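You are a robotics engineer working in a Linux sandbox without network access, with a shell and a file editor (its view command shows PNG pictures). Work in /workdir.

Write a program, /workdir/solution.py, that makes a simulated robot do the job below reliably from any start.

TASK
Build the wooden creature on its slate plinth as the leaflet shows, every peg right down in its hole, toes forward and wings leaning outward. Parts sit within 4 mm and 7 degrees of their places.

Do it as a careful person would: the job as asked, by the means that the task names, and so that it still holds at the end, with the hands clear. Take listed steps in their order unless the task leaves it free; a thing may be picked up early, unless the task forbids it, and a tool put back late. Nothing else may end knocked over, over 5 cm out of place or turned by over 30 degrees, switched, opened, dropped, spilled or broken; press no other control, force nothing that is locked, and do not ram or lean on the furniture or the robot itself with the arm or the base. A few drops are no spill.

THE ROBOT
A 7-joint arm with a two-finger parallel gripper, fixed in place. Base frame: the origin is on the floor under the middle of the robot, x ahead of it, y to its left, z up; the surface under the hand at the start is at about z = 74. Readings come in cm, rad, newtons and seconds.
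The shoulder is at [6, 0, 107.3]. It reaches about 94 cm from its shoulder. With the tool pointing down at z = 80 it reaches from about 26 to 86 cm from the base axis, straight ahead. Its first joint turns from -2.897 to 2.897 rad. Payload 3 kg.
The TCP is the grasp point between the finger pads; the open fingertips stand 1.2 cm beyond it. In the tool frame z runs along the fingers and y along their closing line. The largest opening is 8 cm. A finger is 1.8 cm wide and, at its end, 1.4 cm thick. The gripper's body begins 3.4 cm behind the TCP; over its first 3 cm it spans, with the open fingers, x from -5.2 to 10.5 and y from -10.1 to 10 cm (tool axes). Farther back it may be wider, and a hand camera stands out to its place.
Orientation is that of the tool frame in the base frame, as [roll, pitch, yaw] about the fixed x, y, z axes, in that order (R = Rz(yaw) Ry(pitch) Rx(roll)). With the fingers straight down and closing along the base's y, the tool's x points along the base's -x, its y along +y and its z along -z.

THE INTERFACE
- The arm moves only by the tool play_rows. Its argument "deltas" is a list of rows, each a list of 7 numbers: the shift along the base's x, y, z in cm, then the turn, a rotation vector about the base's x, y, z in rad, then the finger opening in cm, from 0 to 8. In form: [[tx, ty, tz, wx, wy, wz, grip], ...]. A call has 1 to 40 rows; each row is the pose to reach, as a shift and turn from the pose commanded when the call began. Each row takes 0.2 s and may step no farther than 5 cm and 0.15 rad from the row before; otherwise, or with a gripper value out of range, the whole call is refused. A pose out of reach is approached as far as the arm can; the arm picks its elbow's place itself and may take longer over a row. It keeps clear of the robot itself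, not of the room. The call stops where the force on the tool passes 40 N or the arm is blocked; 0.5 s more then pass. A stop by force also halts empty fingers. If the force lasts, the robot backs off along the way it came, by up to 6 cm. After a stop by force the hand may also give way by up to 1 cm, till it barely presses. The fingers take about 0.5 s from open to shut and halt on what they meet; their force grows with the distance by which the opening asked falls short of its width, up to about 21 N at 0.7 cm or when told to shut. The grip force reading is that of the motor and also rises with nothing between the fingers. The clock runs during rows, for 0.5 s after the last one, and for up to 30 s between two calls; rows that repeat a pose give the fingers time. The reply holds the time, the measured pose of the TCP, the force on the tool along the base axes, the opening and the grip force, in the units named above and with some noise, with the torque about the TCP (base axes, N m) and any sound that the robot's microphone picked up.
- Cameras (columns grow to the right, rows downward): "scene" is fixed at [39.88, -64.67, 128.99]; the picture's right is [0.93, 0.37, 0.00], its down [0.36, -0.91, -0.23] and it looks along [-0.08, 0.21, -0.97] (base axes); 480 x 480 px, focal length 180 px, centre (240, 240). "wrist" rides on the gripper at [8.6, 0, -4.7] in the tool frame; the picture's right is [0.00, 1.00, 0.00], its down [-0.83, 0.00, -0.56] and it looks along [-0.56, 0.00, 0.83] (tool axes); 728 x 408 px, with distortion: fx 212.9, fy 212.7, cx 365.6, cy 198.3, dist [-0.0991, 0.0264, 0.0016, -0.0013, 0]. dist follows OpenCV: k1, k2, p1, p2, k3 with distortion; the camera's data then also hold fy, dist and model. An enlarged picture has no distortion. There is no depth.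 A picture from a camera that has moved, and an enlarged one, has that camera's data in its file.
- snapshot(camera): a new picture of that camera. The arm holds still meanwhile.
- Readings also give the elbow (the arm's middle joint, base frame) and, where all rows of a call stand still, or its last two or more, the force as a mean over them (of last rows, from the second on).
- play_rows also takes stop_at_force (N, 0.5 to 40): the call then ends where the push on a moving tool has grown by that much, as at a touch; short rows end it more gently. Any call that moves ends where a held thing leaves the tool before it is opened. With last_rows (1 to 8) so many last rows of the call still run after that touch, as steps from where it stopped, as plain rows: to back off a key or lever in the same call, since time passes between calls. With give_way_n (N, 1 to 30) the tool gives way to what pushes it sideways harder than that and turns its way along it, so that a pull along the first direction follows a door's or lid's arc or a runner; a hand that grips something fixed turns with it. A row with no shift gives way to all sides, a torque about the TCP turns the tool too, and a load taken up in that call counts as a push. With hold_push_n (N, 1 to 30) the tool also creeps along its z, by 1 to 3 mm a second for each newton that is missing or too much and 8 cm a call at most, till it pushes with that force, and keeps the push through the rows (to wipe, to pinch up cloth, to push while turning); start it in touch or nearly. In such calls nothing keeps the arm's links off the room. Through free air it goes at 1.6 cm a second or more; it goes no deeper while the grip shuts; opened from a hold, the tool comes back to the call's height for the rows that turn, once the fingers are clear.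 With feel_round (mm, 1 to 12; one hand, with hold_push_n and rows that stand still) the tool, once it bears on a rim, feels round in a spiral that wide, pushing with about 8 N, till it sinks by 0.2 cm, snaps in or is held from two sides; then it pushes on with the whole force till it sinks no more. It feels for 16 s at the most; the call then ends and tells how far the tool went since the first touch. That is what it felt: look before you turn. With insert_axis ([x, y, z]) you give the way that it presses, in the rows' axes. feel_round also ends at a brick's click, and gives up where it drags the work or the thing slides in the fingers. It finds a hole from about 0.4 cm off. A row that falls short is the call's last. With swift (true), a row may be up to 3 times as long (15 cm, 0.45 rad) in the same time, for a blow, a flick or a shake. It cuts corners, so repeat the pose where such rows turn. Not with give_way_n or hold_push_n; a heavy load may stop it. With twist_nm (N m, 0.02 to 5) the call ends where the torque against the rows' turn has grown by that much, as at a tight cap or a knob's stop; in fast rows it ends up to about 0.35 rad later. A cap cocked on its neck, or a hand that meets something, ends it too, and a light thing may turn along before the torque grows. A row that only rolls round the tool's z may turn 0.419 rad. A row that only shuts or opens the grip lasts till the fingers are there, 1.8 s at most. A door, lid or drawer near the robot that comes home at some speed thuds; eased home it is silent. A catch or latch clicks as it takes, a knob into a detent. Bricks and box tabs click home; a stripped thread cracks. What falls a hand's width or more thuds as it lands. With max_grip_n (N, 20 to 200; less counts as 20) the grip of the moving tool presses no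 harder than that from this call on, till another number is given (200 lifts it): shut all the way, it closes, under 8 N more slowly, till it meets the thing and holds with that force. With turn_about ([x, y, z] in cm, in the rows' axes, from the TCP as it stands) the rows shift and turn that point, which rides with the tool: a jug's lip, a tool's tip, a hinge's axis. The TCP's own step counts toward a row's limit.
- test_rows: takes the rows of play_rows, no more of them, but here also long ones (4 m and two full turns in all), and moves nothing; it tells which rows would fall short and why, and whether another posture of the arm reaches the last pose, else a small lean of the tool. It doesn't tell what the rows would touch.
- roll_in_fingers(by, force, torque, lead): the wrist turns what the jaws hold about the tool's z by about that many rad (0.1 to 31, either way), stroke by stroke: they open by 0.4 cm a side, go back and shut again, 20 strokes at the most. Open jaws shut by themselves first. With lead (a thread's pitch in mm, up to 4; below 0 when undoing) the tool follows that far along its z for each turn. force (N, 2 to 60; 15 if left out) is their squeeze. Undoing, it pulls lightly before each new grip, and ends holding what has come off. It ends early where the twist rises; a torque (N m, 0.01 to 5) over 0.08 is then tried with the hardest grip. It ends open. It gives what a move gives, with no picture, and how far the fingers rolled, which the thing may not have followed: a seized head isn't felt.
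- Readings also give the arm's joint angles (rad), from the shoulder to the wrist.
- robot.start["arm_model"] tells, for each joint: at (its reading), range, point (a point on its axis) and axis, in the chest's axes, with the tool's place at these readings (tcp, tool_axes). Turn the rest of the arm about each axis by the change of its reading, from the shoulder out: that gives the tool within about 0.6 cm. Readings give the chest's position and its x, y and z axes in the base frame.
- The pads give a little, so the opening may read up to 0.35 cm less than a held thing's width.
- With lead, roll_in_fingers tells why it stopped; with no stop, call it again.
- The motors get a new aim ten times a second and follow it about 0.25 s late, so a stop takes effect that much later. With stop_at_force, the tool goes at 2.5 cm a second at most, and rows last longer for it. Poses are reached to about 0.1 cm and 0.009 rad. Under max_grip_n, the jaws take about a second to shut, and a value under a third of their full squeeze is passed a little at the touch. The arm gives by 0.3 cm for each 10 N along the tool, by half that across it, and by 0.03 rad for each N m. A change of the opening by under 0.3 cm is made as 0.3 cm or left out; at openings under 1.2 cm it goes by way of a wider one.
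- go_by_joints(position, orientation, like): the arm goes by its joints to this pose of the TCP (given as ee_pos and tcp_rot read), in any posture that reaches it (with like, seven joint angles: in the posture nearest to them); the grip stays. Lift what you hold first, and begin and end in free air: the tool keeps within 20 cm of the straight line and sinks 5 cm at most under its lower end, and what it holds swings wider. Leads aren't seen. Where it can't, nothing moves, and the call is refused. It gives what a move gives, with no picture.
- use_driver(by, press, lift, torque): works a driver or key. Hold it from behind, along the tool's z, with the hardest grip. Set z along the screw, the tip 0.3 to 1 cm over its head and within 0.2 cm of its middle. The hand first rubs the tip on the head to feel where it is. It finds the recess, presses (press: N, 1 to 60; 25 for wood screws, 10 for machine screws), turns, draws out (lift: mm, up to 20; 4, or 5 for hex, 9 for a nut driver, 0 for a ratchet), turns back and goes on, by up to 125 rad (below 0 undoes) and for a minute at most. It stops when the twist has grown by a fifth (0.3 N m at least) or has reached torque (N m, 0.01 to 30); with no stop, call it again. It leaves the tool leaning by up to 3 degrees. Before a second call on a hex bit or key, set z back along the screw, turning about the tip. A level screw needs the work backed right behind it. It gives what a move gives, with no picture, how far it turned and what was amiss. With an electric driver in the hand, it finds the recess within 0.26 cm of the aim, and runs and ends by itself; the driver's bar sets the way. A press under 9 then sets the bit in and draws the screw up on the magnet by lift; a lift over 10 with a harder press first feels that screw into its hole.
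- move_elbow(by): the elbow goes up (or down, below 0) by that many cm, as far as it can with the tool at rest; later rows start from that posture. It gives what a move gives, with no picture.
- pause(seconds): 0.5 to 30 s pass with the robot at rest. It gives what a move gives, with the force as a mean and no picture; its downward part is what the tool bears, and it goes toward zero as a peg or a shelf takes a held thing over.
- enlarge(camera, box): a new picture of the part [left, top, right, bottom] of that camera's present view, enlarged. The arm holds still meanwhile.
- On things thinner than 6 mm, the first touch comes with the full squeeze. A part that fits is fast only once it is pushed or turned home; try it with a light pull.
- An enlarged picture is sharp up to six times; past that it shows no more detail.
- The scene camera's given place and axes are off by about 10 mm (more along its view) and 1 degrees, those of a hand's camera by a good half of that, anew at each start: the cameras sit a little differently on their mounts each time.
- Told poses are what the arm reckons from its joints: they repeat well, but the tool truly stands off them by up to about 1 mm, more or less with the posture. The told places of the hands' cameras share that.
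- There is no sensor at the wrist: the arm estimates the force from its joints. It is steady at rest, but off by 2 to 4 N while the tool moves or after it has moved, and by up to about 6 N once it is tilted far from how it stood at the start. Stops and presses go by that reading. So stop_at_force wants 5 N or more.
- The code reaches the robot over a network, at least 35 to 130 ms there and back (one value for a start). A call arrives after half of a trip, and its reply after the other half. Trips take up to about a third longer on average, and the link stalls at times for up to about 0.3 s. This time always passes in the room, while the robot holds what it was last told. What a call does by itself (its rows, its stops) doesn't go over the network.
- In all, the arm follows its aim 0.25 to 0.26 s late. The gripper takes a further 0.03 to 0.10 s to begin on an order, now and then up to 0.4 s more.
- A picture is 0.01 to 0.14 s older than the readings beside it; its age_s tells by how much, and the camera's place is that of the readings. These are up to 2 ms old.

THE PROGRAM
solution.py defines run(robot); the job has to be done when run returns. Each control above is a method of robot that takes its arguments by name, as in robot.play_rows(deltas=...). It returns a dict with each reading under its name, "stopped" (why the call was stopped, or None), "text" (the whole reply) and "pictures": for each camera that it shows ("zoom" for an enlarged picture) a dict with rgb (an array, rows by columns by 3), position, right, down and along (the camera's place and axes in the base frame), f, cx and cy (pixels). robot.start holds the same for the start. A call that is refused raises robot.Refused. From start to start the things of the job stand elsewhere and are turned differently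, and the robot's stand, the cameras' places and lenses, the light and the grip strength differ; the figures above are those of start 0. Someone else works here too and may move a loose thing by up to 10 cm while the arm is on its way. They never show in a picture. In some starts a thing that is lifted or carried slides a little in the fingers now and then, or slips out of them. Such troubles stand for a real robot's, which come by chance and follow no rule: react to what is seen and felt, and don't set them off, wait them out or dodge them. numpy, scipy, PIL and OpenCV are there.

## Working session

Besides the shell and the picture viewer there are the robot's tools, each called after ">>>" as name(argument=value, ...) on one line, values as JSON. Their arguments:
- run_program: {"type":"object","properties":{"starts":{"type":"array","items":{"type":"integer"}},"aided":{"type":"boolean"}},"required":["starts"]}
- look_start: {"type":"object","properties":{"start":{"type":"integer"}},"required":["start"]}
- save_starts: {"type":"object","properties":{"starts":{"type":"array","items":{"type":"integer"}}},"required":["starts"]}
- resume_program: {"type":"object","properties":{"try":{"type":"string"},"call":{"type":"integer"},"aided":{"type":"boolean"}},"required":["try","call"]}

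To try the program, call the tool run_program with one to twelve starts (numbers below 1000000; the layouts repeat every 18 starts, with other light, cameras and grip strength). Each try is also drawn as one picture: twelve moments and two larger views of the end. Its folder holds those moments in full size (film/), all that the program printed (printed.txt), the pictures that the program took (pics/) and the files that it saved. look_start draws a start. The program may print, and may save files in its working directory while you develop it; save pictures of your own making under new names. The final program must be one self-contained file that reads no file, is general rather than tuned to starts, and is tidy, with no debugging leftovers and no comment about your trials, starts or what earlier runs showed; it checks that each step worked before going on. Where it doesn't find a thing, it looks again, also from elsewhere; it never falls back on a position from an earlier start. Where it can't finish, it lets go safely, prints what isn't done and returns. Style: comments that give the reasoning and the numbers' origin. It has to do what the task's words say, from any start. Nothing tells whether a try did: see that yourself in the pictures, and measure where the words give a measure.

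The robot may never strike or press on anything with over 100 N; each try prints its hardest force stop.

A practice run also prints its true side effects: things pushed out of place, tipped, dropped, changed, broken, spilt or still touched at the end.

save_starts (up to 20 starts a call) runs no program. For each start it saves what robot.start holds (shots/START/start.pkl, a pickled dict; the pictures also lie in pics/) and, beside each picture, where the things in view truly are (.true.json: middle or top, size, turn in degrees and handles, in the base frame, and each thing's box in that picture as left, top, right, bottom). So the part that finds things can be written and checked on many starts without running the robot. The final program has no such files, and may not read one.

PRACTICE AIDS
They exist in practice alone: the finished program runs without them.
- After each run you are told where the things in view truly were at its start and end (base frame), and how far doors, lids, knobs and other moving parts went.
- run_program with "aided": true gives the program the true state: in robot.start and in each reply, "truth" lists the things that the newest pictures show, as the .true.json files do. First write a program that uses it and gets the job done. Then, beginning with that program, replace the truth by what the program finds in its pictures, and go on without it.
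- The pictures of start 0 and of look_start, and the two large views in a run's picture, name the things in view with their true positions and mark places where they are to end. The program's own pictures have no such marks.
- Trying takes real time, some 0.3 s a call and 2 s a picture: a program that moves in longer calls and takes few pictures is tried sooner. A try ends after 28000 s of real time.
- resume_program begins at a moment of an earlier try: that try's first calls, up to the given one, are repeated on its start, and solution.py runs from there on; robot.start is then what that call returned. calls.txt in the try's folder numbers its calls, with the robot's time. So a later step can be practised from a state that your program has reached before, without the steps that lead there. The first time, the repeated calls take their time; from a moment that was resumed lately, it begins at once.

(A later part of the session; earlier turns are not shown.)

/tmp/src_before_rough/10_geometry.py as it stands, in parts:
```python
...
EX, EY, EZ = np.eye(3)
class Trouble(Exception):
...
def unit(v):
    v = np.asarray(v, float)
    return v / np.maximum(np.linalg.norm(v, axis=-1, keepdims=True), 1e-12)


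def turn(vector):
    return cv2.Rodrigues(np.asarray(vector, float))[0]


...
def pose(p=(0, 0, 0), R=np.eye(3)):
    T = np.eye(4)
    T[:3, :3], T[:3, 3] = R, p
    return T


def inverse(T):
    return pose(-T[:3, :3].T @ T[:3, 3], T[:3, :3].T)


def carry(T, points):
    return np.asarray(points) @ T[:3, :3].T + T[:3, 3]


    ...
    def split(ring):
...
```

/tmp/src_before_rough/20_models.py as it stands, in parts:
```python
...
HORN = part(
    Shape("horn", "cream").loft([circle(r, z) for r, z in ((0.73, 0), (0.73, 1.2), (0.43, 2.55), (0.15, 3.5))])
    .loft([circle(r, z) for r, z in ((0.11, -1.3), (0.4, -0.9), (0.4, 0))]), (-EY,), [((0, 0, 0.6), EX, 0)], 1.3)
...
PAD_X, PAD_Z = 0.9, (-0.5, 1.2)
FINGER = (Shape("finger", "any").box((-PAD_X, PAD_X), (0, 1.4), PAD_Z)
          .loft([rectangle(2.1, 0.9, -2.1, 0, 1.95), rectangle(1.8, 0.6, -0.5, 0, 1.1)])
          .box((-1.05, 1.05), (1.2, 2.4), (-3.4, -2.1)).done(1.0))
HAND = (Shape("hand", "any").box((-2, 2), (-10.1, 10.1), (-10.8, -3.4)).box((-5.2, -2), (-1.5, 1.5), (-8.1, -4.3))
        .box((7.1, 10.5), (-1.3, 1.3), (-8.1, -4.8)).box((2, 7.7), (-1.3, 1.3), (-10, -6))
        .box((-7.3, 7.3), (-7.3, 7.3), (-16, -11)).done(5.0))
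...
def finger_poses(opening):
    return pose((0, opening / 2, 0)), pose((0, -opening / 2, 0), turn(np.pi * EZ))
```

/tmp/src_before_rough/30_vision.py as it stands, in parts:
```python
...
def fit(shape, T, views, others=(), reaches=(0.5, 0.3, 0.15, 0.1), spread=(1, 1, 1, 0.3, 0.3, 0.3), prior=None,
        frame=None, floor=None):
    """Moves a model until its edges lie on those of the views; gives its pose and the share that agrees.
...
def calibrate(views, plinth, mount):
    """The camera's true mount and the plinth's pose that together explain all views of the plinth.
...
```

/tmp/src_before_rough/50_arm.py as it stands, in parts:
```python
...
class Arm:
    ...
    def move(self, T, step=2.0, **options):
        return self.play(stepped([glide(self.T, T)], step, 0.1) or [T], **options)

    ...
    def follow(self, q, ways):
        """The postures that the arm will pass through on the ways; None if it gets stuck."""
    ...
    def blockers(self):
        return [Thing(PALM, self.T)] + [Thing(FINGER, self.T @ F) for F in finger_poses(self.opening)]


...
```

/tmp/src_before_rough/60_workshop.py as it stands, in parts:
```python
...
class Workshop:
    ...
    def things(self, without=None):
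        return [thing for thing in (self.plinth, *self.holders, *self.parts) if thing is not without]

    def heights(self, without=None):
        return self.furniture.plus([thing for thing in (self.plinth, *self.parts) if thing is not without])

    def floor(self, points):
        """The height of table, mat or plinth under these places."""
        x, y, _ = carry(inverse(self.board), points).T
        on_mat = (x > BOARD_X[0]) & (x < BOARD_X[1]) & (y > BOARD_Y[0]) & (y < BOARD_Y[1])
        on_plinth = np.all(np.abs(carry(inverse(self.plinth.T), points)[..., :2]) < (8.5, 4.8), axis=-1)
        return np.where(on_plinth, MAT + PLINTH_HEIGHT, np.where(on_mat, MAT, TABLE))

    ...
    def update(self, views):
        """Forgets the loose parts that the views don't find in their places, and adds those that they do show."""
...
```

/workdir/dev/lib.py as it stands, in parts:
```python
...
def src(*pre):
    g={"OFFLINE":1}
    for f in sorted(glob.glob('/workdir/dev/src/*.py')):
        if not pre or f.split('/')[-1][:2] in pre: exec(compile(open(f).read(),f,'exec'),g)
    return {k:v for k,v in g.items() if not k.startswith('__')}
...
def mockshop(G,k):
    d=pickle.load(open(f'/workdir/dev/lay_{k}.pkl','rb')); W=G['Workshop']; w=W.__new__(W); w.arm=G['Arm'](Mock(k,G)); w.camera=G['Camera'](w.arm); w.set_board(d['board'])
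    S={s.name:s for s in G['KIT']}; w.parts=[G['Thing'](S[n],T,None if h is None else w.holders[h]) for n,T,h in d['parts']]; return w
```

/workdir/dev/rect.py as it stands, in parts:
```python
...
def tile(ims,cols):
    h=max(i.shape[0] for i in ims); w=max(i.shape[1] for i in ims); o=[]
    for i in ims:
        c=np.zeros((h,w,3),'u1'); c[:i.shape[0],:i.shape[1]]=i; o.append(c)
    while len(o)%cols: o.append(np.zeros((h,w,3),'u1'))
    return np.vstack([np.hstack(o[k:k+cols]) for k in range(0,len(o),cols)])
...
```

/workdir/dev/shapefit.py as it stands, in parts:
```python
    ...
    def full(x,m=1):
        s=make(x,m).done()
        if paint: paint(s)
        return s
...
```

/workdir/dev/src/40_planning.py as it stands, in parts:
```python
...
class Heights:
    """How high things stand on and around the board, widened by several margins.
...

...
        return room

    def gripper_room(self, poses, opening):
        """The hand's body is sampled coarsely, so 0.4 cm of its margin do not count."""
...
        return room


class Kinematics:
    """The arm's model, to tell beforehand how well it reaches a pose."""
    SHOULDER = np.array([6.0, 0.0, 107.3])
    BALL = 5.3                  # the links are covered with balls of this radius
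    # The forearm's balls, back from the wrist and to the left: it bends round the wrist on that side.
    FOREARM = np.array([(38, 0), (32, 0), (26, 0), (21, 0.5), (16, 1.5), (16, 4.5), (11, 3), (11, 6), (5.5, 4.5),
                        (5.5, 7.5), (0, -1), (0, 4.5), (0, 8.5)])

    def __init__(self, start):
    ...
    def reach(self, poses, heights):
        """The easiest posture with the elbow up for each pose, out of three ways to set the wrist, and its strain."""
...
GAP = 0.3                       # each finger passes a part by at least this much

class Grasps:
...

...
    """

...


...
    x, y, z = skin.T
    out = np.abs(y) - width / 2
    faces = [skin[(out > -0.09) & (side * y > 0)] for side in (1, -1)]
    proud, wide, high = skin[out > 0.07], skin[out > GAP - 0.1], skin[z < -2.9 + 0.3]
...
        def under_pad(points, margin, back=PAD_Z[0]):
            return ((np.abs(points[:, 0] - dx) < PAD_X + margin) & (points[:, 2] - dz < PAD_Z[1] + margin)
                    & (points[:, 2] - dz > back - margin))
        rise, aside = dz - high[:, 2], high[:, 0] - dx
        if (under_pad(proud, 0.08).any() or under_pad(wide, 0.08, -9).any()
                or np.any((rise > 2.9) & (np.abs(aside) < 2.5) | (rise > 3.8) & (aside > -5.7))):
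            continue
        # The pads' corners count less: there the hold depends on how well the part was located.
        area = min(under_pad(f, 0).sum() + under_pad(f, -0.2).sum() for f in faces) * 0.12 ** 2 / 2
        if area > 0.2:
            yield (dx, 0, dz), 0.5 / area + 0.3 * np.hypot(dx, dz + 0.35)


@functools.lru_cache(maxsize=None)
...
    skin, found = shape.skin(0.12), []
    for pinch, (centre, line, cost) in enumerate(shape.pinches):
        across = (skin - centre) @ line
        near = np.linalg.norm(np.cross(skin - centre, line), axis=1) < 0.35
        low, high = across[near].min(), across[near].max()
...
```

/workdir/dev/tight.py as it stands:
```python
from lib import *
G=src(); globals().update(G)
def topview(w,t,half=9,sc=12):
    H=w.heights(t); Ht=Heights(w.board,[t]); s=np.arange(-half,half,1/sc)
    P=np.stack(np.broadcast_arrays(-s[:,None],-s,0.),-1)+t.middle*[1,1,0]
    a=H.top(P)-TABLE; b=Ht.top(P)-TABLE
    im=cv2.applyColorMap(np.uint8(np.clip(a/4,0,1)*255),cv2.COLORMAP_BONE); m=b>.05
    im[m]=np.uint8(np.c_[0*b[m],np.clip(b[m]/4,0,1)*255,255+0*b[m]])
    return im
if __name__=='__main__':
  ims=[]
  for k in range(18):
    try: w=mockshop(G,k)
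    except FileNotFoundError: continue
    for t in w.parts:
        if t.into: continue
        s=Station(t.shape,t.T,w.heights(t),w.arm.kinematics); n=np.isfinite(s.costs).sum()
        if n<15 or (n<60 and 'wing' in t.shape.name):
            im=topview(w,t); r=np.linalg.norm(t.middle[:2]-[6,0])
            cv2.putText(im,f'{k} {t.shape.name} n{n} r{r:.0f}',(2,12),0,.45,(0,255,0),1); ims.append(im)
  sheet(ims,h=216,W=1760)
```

View /workdir/dev/t.png

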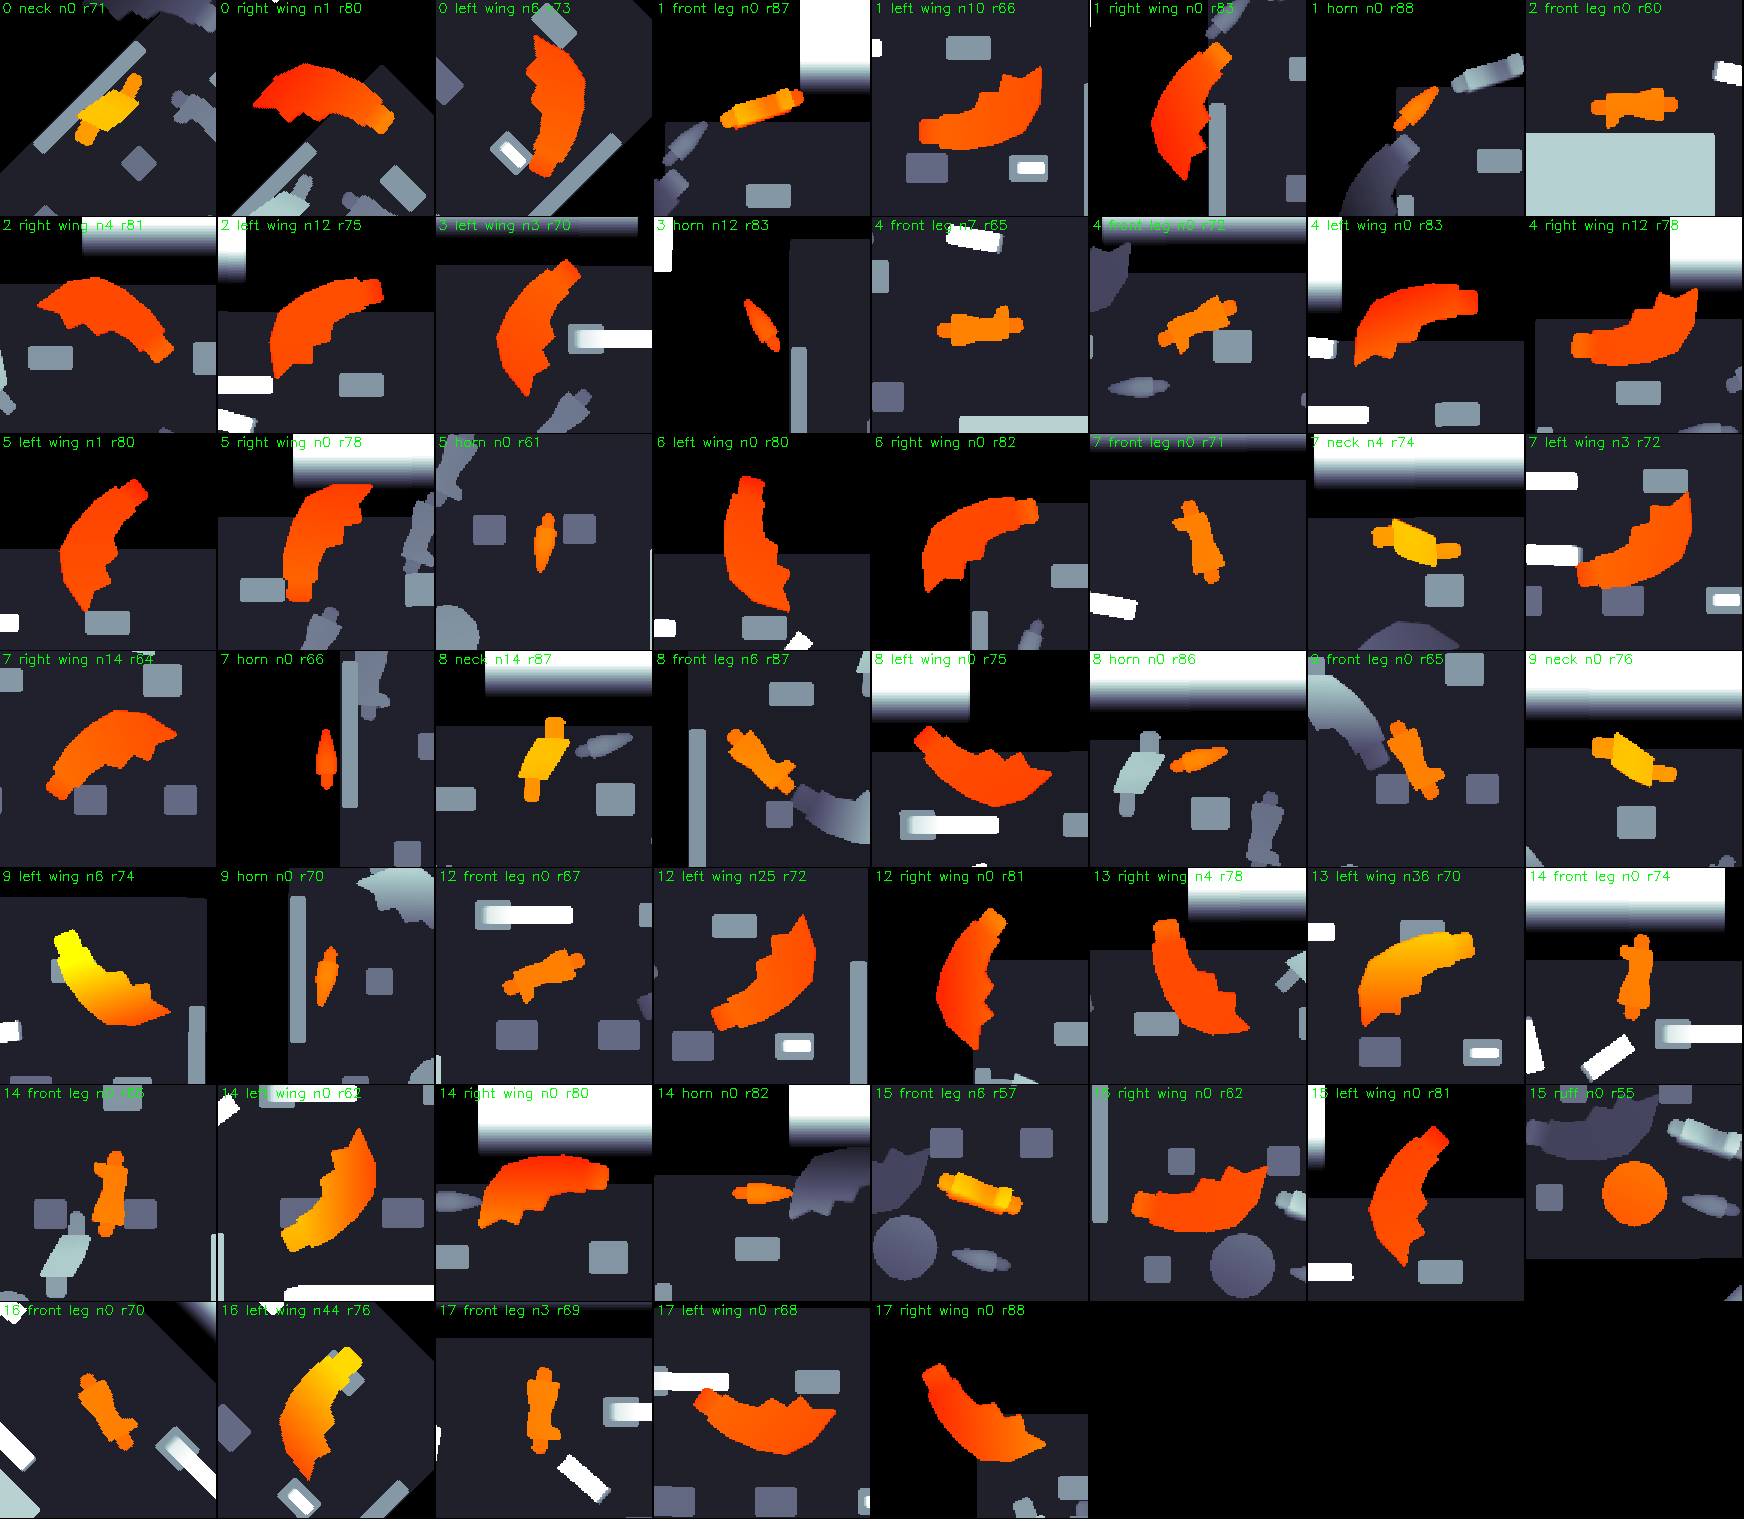

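```bash
cd /workdir/dev && cp -r src /tmp/src_before_rough
python - <<'E'
p='src/40_planning.py'; s=open(p).read()
old=s[s.index("    def gripper_room(self, poses, opening):"):s.index("class Kinematics:")]
new='''    def finger_room(self, poses, opening):
        room = np.full(len(poses), np.inf)
        for side in finger_poses(0):
            fingers, free = poses @ side, room > 0
            fingers[:, :3, 3] += fingers[:, :3, 1] * np.reshape(opening, (-1, 1)) / 2
            room[free] = np.minimum(room[free], self.room(fingers[free], FINGER.skin(0.4)))
        return room

    def gripper_room(self, poses, opening):
        """The hand's body is sampled coarsely, so 0.4 cm of its margin do not count."""
        poses = np.asarray(poses)
        room = self.finger_room(poses, opening)
        room[room > 0] = np.clip(self.room(poses[room > 0], HAND.skin(1.2)) - 0.4, 0, room[room > 0])
        return room


'''
s=s.replace(old,new)
old=s[s.index("class Grasps:"):]
new='''class Grasps:
    """Ways to hold a part: the tool's poses in the part's frame, with widths and costs.

    Firm grasps square the part up between the pads; the others will do to lift it, but not to set it in.
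    Grasps of the same way differ by a small shift only.
    """

    def __init__(self, found, firm):
        self.poses, self.widths, self.costs, ways = map(np.array, zip(*found))
        self.ways, self.firm = np.unique(ways, axis=0, return_inverse=True)[1].ravel(), firm
        self.dev_pinches = ways[:, 0]  # DEV


def pad_places(skin, width):
    """Places of the pads about a pinch, with how poor their hold is there. The skin is in the tool's frame."""
    x, y, z = skin.T
    out = np.abs(y) - width / 2
    faces = [skin[(out > -0.09) & (side * y > 0)] for side in (1, -1)]
    proud, wide, high = skin[out > 0.07], skin[out > GAP - 0.1], skin[z < -2.9 + 0.3]
    for dx, dz in itertools.product((0, 0.25, -0.25, 0.5, -0.5, 0.75, -0.75), (0.0, -0.35, -0.6, -0.8, -1.0, -1.15)):
        def under_pad(points, margin, back=PAD_Z[0]):
            return ((np.abs(points[:, 0] - dx) < PAD_X + margin) & (points[:, 2] - dz < PAD_Z[1] + margin)
                    & (points[:, 2] - dz > back - margin))
        rise, aside = dz - high[:, 2], high[:, 0] - dx
        if (under_pad(proud, 0.08).any() or under_pad(wide, 0.08, -9).any()
                or np.any((rise > 2.9) & (np.abs(aside) < 2.5) | (rise > 3.8) & (aside > -5.7))):
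            continue
        # The pads' corners count less: there the hold depends on how well the part was located.
        area = min(under_pad(f, 0).sum() + under_pad(f, -0.2).sum() for f in faces) * 0.12 ** 2 / 2
        if area > 0.2:
            yield (dx, 0, dz), 0.5 / area + 0.3 * np.hypot(dx, dz + 0.35)


@functools.lru_cache(maxsize=None)
def firm_grasps(shape):
    """The pads on each of the part's pinches, coming from all round."""
    skin, found = shape.skin(0.12), []
    for pinch, (centre, line, cost) in enumerate(shape.pinches):
        across = (skin - centre) @ line
        near = np.linalg.norm(np.cross(skin - centre, line), axis=1) < 0.35
        low, high = across[near].min(), across[near].max()
        centre, width = centre + line * (low + high) / 2, high - low
        first = unit(np.cross(line, np.cross(line, EZ if abs(line[2]) < 0.9 else EY)))
        # A push on the peg tries to turn the part about the closing line, which only friction resists.
        cost += 0.3 * abs(np.cross(centre, EZ) @ line)
        for step, side in itertools.product(range(48), (1, -1)):
            approach = turn(line * step * np.pi / 24) @ first
            T = pose(centre, np.c_[np.cross(side * line, approach), side * line, approach])
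            found += [(T @ pose(shift), width, cost + poor, (pinch, step, side))
                      for shift, poor in pad_places(carry(inverse(T), skin), width)]
    return Grasps(found, True)


def holding_places(skin, cell=0.15):
    """Tries the pads all over a part, whose skin is given in the tool's axes; gives places, widths and costs.

    They hold where the two spots that they touch lie opposite and the part does not taper much there.
    """
    low = skin[:, ::2].min(0) - 1.2
    cells = np.round((skin[:, ::2] - low) / cell).astype(int)
    size, pad = cells.max(0) + 9, np.ones((13, 12))         # rows run along the tool's x, columns along its z
    flat, touches, spots, taper, bulge = np.ravel_multi_index(cells.T, size), [], [], 0, 0
    for y in (skin[:, 1], -skin[:, 1]):
        relief = np.full(size.prod(), y.min() - 1)
        np.maximum.at(relief, flat, y)
        touch = cv2.dilate(relief.reshape(size), pad, anchor=(3, 6))
        weight = np.exp((y - y.max()) / 0.05)
        total, x, z = (cv2.sepFilter2D(np.bincount(flat, weight * v, size.prod()).reshape(size), -1, pad[0], pad[:, 0],
                                       anchor=(3, 6), borderType=cv2.BORDER_CONSTANT) for v in (1, skin[:, 0], skin[:, 2]))
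        touches.append(touch)
        spots.append(np.stack([x, z]) / (total + 1e-300))
        # How the touch changes if the pad is 0.3 cm off, and what the pad has to pass on its way in.
        taper = np.maximum(taper, cv2.morphologyEx(touch, cv2.MORPH_GRADIENT, np.ones((5, 4)), anchor=(2, 2)))
        bulge = np.maximum(bulge, np.maximum.accumulate(touch, 1) - touch)
    width = sum(touches)
    skew = np.linalg.norm(spots[0] - spots[1], axis=0) / np.maximum(width, 0.1)
    good = (width > 0.5) & (width < 8 - 2 * GAP) & (taper < 0.3) & (skew < 0.35) & (bulge < 0.1)
    i, j = np.nonzero(good[:, :round((1.2 + 2.9) / cell)])  # any deeper, and the part would meet the palm
    places = np.c_[low[0] + i * cell, (touches[0] - touches[1])[i, j] / 2, low[1] + j * cell]
    return places, width[i, j], 1 + 4 * taper[i, j] + 3 * skew[i, j]


def rough_grasps(thing, heights):
    """Ways to lift a part out of a tight place: for each attitude of the hand, the best few that the fingers fit."""
    skin, found = carry(thing.T, thing.shape.skin(0.12)), []
    centre = carry(thing.T, thing.shape.centre_of_mass)
    for way, (yaw, roll, pitch) in enumerate(itertools.product(
            np.arange(24) * np.pi / 24, (0, 0.15, -0.15, 0.33, -0.33), (0, 0.25, -0.25, 0.5, -0.5))):
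        R = turn(yaw * EZ) @ turn(roll * EX) @ turn(pitch * EY + np.pi * EY)
        places, widths, costs = holding_places((skin - centre) @ R)
        tools = np.tile(pose(R=R), (len(places), 1, 1))
        tools[:, :3, 3] = centre + places @ R.T
        room = heights.finger_room(tools, widths + 2 * GAP)
        costs += 0.15 * np.abs(places[:, 0])
        order = np.argsort(costs + 0.1 / np.maximum(room, 0.01))
        order = order[room[order] > 0]
        # One for each 1.5 cm along the part and each 0.6 cm of depth.
        for k in order[np.unique(np.floor(places[order][:, ::2] / (1.5, 0.6)), axis=0, return_index=True)[1]]:
            found += [(inverse(thing.T) @ tools[k] @ flip, widths[k], costs[k], (-1, way, side))
                      for side, flip in enumerate(finger_poses(0))]
    return Grasps(found, False) if found else None


class Station:
    """A pose of a part, where it is or is to be, with the cost of each grasp there."""

    def __init__(self, shape, T, heights, kinematics, into=None, grasps=None, among=True):
        """into is the thing that takes the part's peg here; among marks the grasps that are worth working out."""
        grasps = grasps or firm_grasps(shape)
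        self.T, self.into, self.grasps = T, into, grasps
        # A horn is round, so it can be taken, and set in, turned any way about its axis.
        spins = [pose(R=turn(EZ * a)) for a in np.arange(24 if shape is HORN and grasps.firm else 1) * np.pi / 12]
        tools = np.stack([T @ spin @ grasps.poses for spin in spins])
        tilt = np.arccos(np.clip(-tools[..., 2, 2], -1, 1))
        roll = np.abs(tools[..., 2, 1])
        costs = np.where((tilt < 1.6) & (roll < 0.55) & among, 0.6 * tilt ** 2 + 2 * roll ** 2, np.inf)
        spin, grasp = np.nonzero(np.isfinite(costs))
        room = np.full(len(grasp), np.inf)
        for back in (0, 1.5, 4):
            free = room > 0
            backed = tools[spin[free], grasp[free]] @ pose((0, 0, -back))
            room[free] = np.minimum(room[free], heights.gripper_room(backed, grasps.widths[grasp[free]] + 2 * GAP))
        costs[spin, grasp] += np.where(room > 0, 0.1 / np.maximum(room, 0.01), np.inf)
        spin, grasp = np.nonzero(np.isfinite(costs))
        if len(grasp):
            _, first, same = np.unique(spin * len(grasps.ways) + grasps.ways[grasp], return_index=True, return_inverse=True)
            lowest = tools[spin[first], grasp[first]].copy()
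            lowest[:, 2, 3] -= 0.3
            costs[spin, grasp] += kinematics.reach(lowest, heights)[1][same]
        self.tools, self.costs = tools[costs.argmin(0), np.arange(costs.shape[1])], costs.min(0)


class Move:
    """The cheapest grasp that suits two stations. The cost takes in the move itself, and what is to follow."""

    def __init__(self, here, there, onward=0.0):
        grasps = here.grasps
        costs = 2.5 + grasps.costs + here.costs + there.costs + onward
        k = costs.argmin()
        self.cost, self.width, self.firm, self.into = costs[k], grasps.widths[k], grasps.firm, there.into
        self.on_part = inverse(here.T) @ here.tools[k]
        self.goal = there.tools[k] @ inverse(self.on_part)
        self.dev = f"{self.cost:.1f} p{grasps.dev_pinches[k]} w{self.width:.1f} g{grasps.costs[k]:.1f} t{np.degrees(np.arccos(-here.tools[k][2, 2].clip(-1, 1))):.0f}/{np.degrees(np.arccos(-there.tools[k][2, 2].clip(-1, 1))):.0f} c{here.costs[k]:.1f}/{there.costs[k]:.1f} {there.into.shape.name if there.into else 'table'}"  # DEV


def cheapest(moves):
    return min(moves, key=lambda move: move.cost)


def costs_onward(stops, goal):
    """For each stop, the cost of the way from it to the goal, by up to two other stops."""
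    rest = {stop: Move(stop, goal).cost for stop in stops}
    for _ in range(2):
        rest = {stop: min([rest[stop]] + [Move(stop, on, rest[on]).cost for on in stops if rest[on] < rest[stop]])
                for stop in stops}
    return rest
'''
s=s.replace(old,new); open(p,'w').write(s)
E
cat > tight2.py <<'E'
from lib import *
import time
G=src('10','20','30','40','50','60'); globals().update(G)
for k in map(int,sys.argv[1:]):
    try: w=mockshop(G,k)
    except FileNotFoundError: continue
    out=[]
    for t in w.parts:
        if t.into: continue
        H=w.heights(t); s=Station(t.shape,t.T,H,w.arm.kinematics); n=np.isfinite(s.costs).sum()
        if n<15:
            t0=time.time(); g=rough_grasps(t,H); t1=time.time()
            if g is None: out.append(f'{t.shape.name} n{n} NONE'); continue
            r=Station(t.shape,t.T,H,w.arm.kinematics,grasps=g); c=r.costs+g.costs; b=c.argmin()
            out.append(f'{t.shape.name} n{n} {np.isfinite(c).sum()}/{len(c)} c{c[b]:.1f} g{g.costs[b]:.1f} w{g.widths[b]:.1f} {t1-t0:.0f}+{time.time()-t1:.0f}s')
    print(k,' | '.join(out),flush=True)
E
export OMP_NUM_THREADS=1 OPENBLAS_NUM_THREADS=1
(python tight2.py 0 1 2 3 4 5 6 7 > /tmp/a.txt 2>&1 &  python tight2.py 8 9 12 13 14 15 16 17 > /tmp/b.txt 2>&1; wait); cat /tmp/a.txt /tmp/b.txt | cut -c1-330
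```

```text
0 neck n0 1642/1920 c1.5 g1.4 w2.4 1+0s | right wing n9 371/1406 c1.9 g1.5 w1.8 1+0s
1 front leg n0 94/3770 c1.7 g1.4 w4.7 1+0s | right wing n0 0/380 cinf g3.5 w4.8 1+0s | horn n0 0/1242 cinf g1.2 w4.8 1+0s
2 front leg n6 134/378 c1.6 g1.4 w6.9 1+0s | right wing n10 145/600 c2.0 g1.5 w4.3 1+0s
3 left wing n3 74/588 c2.6 g2.2 w5.0 1+0s
4 front leg n0 1139/2024 c1.4 g1.2 w7.0 1+0s | left wing n0 0/600 cinf g2.8 w5.1 1+0s
5 left wing n1 194/1026 c2.0 g1.9 w2.6 1+0s | right wing n4 185/444 c1.5 g1.3 w4.3 1+0s | horn n0 516/760 c1.3 g1.1 w4.8 1+0s
6 left wing n0 79/1174 c2.3 g1.9 w4.3 1+0s | right wing n0 75/1288 c2.4 g2.0 w3.0 1+0s
7 front leg n0 980/3750 c1.3 g1.2 w5.5 1+0s | neck n12 1505/5766 c1.2 g1.1 w3.3 1+0s | left wing n6 22/460 c1.6 g1.2 w4.3 1+0s | horn n0 15/28 c1.4 g1.2 w4.8 1+0s
8 front leg n12 25/2562 c2.3 g2.0 w2.7 1+1s | left wing n0 16/390 c2.8 g2.2 w3.7 1+0s | horn n0 39/1560 c3.1 g2.1 w0.6 1+0s
9 front leg n0 1184/1566 c1.3 g1.1 w6.9 1+0s | neck n0 1005/6136 c1.2 g1.1 w3.3 1+0s | left wing n9 1083/5160 c1.5 g1.2 w4.3 1+0s | horn n0 132/182 c1.5 g1.3 w4.8 1+0s
12 front leg n0 261/1808 c1.8 g1.5 w2.6 1+0s | right wing n0 60/1788 c2.5 g2.2 w3.1 1+0s
13 right wing n14 187/736 c2.2 g1.6 w4.3 1+0s
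14 front leg n0 86/2314 c1.7 g1.5 w2.4 1+0s | front leg n0 1360/1568 c1.3 g1.1 w6.9 1+0s | left wing n0 372/2104 c2.0 g1.5 w4.2 1+0s | right wing n0 150/366 c2.2 g1.7 w4.7 1+0s | horn n0 127/1456 c2.2 g1.7 w0.8 1+0s
15 right wing n10 316/456 c1.9 g1.8 w1.8 1+0s | left wing n0 58/1054 c1.9 g1.5 w4.3 1+0s
16 front leg n0 730/3666 c1.2 g1.1 w5.0 1+0s
17 front leg n6 256/2914 c1.6 g1.4 w4.6 1+0s | left wing n0 127/476 c1.7 g1.4 w4.3 1+0s | right wing n0 36/2078 c2.5 g1.3 w4.3 1+0s
```

```bash
cd /workdir/dev && sed -i 's/(0, 0.25, -0.25, 0.5, -0.5))):/np.arange(-3, 4) * 0.23)):/' src/40_planning.py && cat > why.py <<'E'
from lib import *
G=src('10','20','30','40','50','60'); globals().update(G)
for a in sys.argv[1:]:
  k,name=a.split(':'); w=mockshop(G,int(k)); K=w.arm.kinematics
  for t in w.parts:
    if t.shape.name==name:
        H=w.heights(t); g=rough_grasps(t,H); tools=t.T@g.poses; o=g.widths+2*GAP
        r=[H.gripper_room(tools@pose((0,0,-b)),o)>0 for b in (0,1.5,4)]; ok=np.all(r,0); low=tools.copy(); low[:,2,3]-=.3
        E=Heights(w.board,[]); print(a,t.middle,'n',len(tools),'hand',[x.sum() for x in r],'reach free',np.isfinite(K.reach(low,E)[1]).sum(),'both',np.isfinite(K.reach(low,E)[1])[ok].sum(),'with things',np.isfinite(K.reach(low,H)[1])[ok].sum())
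        print(' near',[(o.shape.name,round(float(np.linalg.norm(carry(o.T,o.shape.skin(.4))[:,None]-carry(t.T,t.shape.skin(.4)),axis=2).min()),1)) for o in w.things(t) if np.linalg.norm(o.middle-t.middle)<14])
        F=w.furniture; g=rough_grasps(t,F); s=Station(t.shape,t.T,F,K,grasps=g); print(' furniture only',np.isfinite(s.costs).sum(),(s.costs+g.costs).min())
E
python why.py "1:right wing" 1:horn "4:left wing" "17:right wing" 8:horn
```

```text
1:right wing [71.67  50.915 75.03 ] n 540 hand [np.int64(261), np.int64(353), np.int64(357)] reach free 3 both 0 with things 0
 near [('holder', 5.0), ('holder', 7.2), ('front leg', 5.5), ('horn', 0.6)]
 furniture only 0 inf
1:horn [79.338 48.428 75.349] n 1908 hand [np.int64(631), np.int64(705), np.int64(791)] reach free 8 both 7 with things 7
 near [('holder', 5.5), ('front leg', 1.3), ('right wing', 0.6)]
 furniture only 10 3.50075400014184
1:horn [45.204 26.725 74.738] n 2246 hand [np.int64(1776), np.int64(1844), np.int64(2151)] reach free 2032 both 1701 with things 1701
 near []
 furniture only 1758 1.252951733476907
4:left wing [ 82.48  -31.562  74.724] n 794 hand [np.int64(299), np.int64(344), np.int64(454)] reach free 81 both 0 with things 0
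 near [('holder', 5.5), ('holder', 5.1), ('hind leg', 1.9), ('tail', 4.7)]
 furniture only 134 2.2133133229532747
17:right wing [81.392 44.838 75.218] n 2752 hand [np.int64(860), np.int64(1054), np.int64(1292)] reach free 249 both 65 with things 65
 near [('holder', 3.0), ('neck', 3.5)]
 furniture only 59 2.1721027341367685
8:horn [42.768 58.182 74.76 ] n 2752 hand [np.int64(2272), np.int64(2368), np.int64(2731)] reach free 2331 both 2068 with things 2068
 near [('holder', 10.1)]
 furniture only 2008 1.4361608645516322
8:horn [79.524 44.084 75.435] n 2296 hand [np.int64(223), np.int64(440), np.int64(874)] reach free 127 both 60 with things 60
 near [('holder', 9.1), ('holder', 2.3), ('neck', 0.9), ('front leg', 4.8)]
 furniture only 84 1.6986582212791053
```

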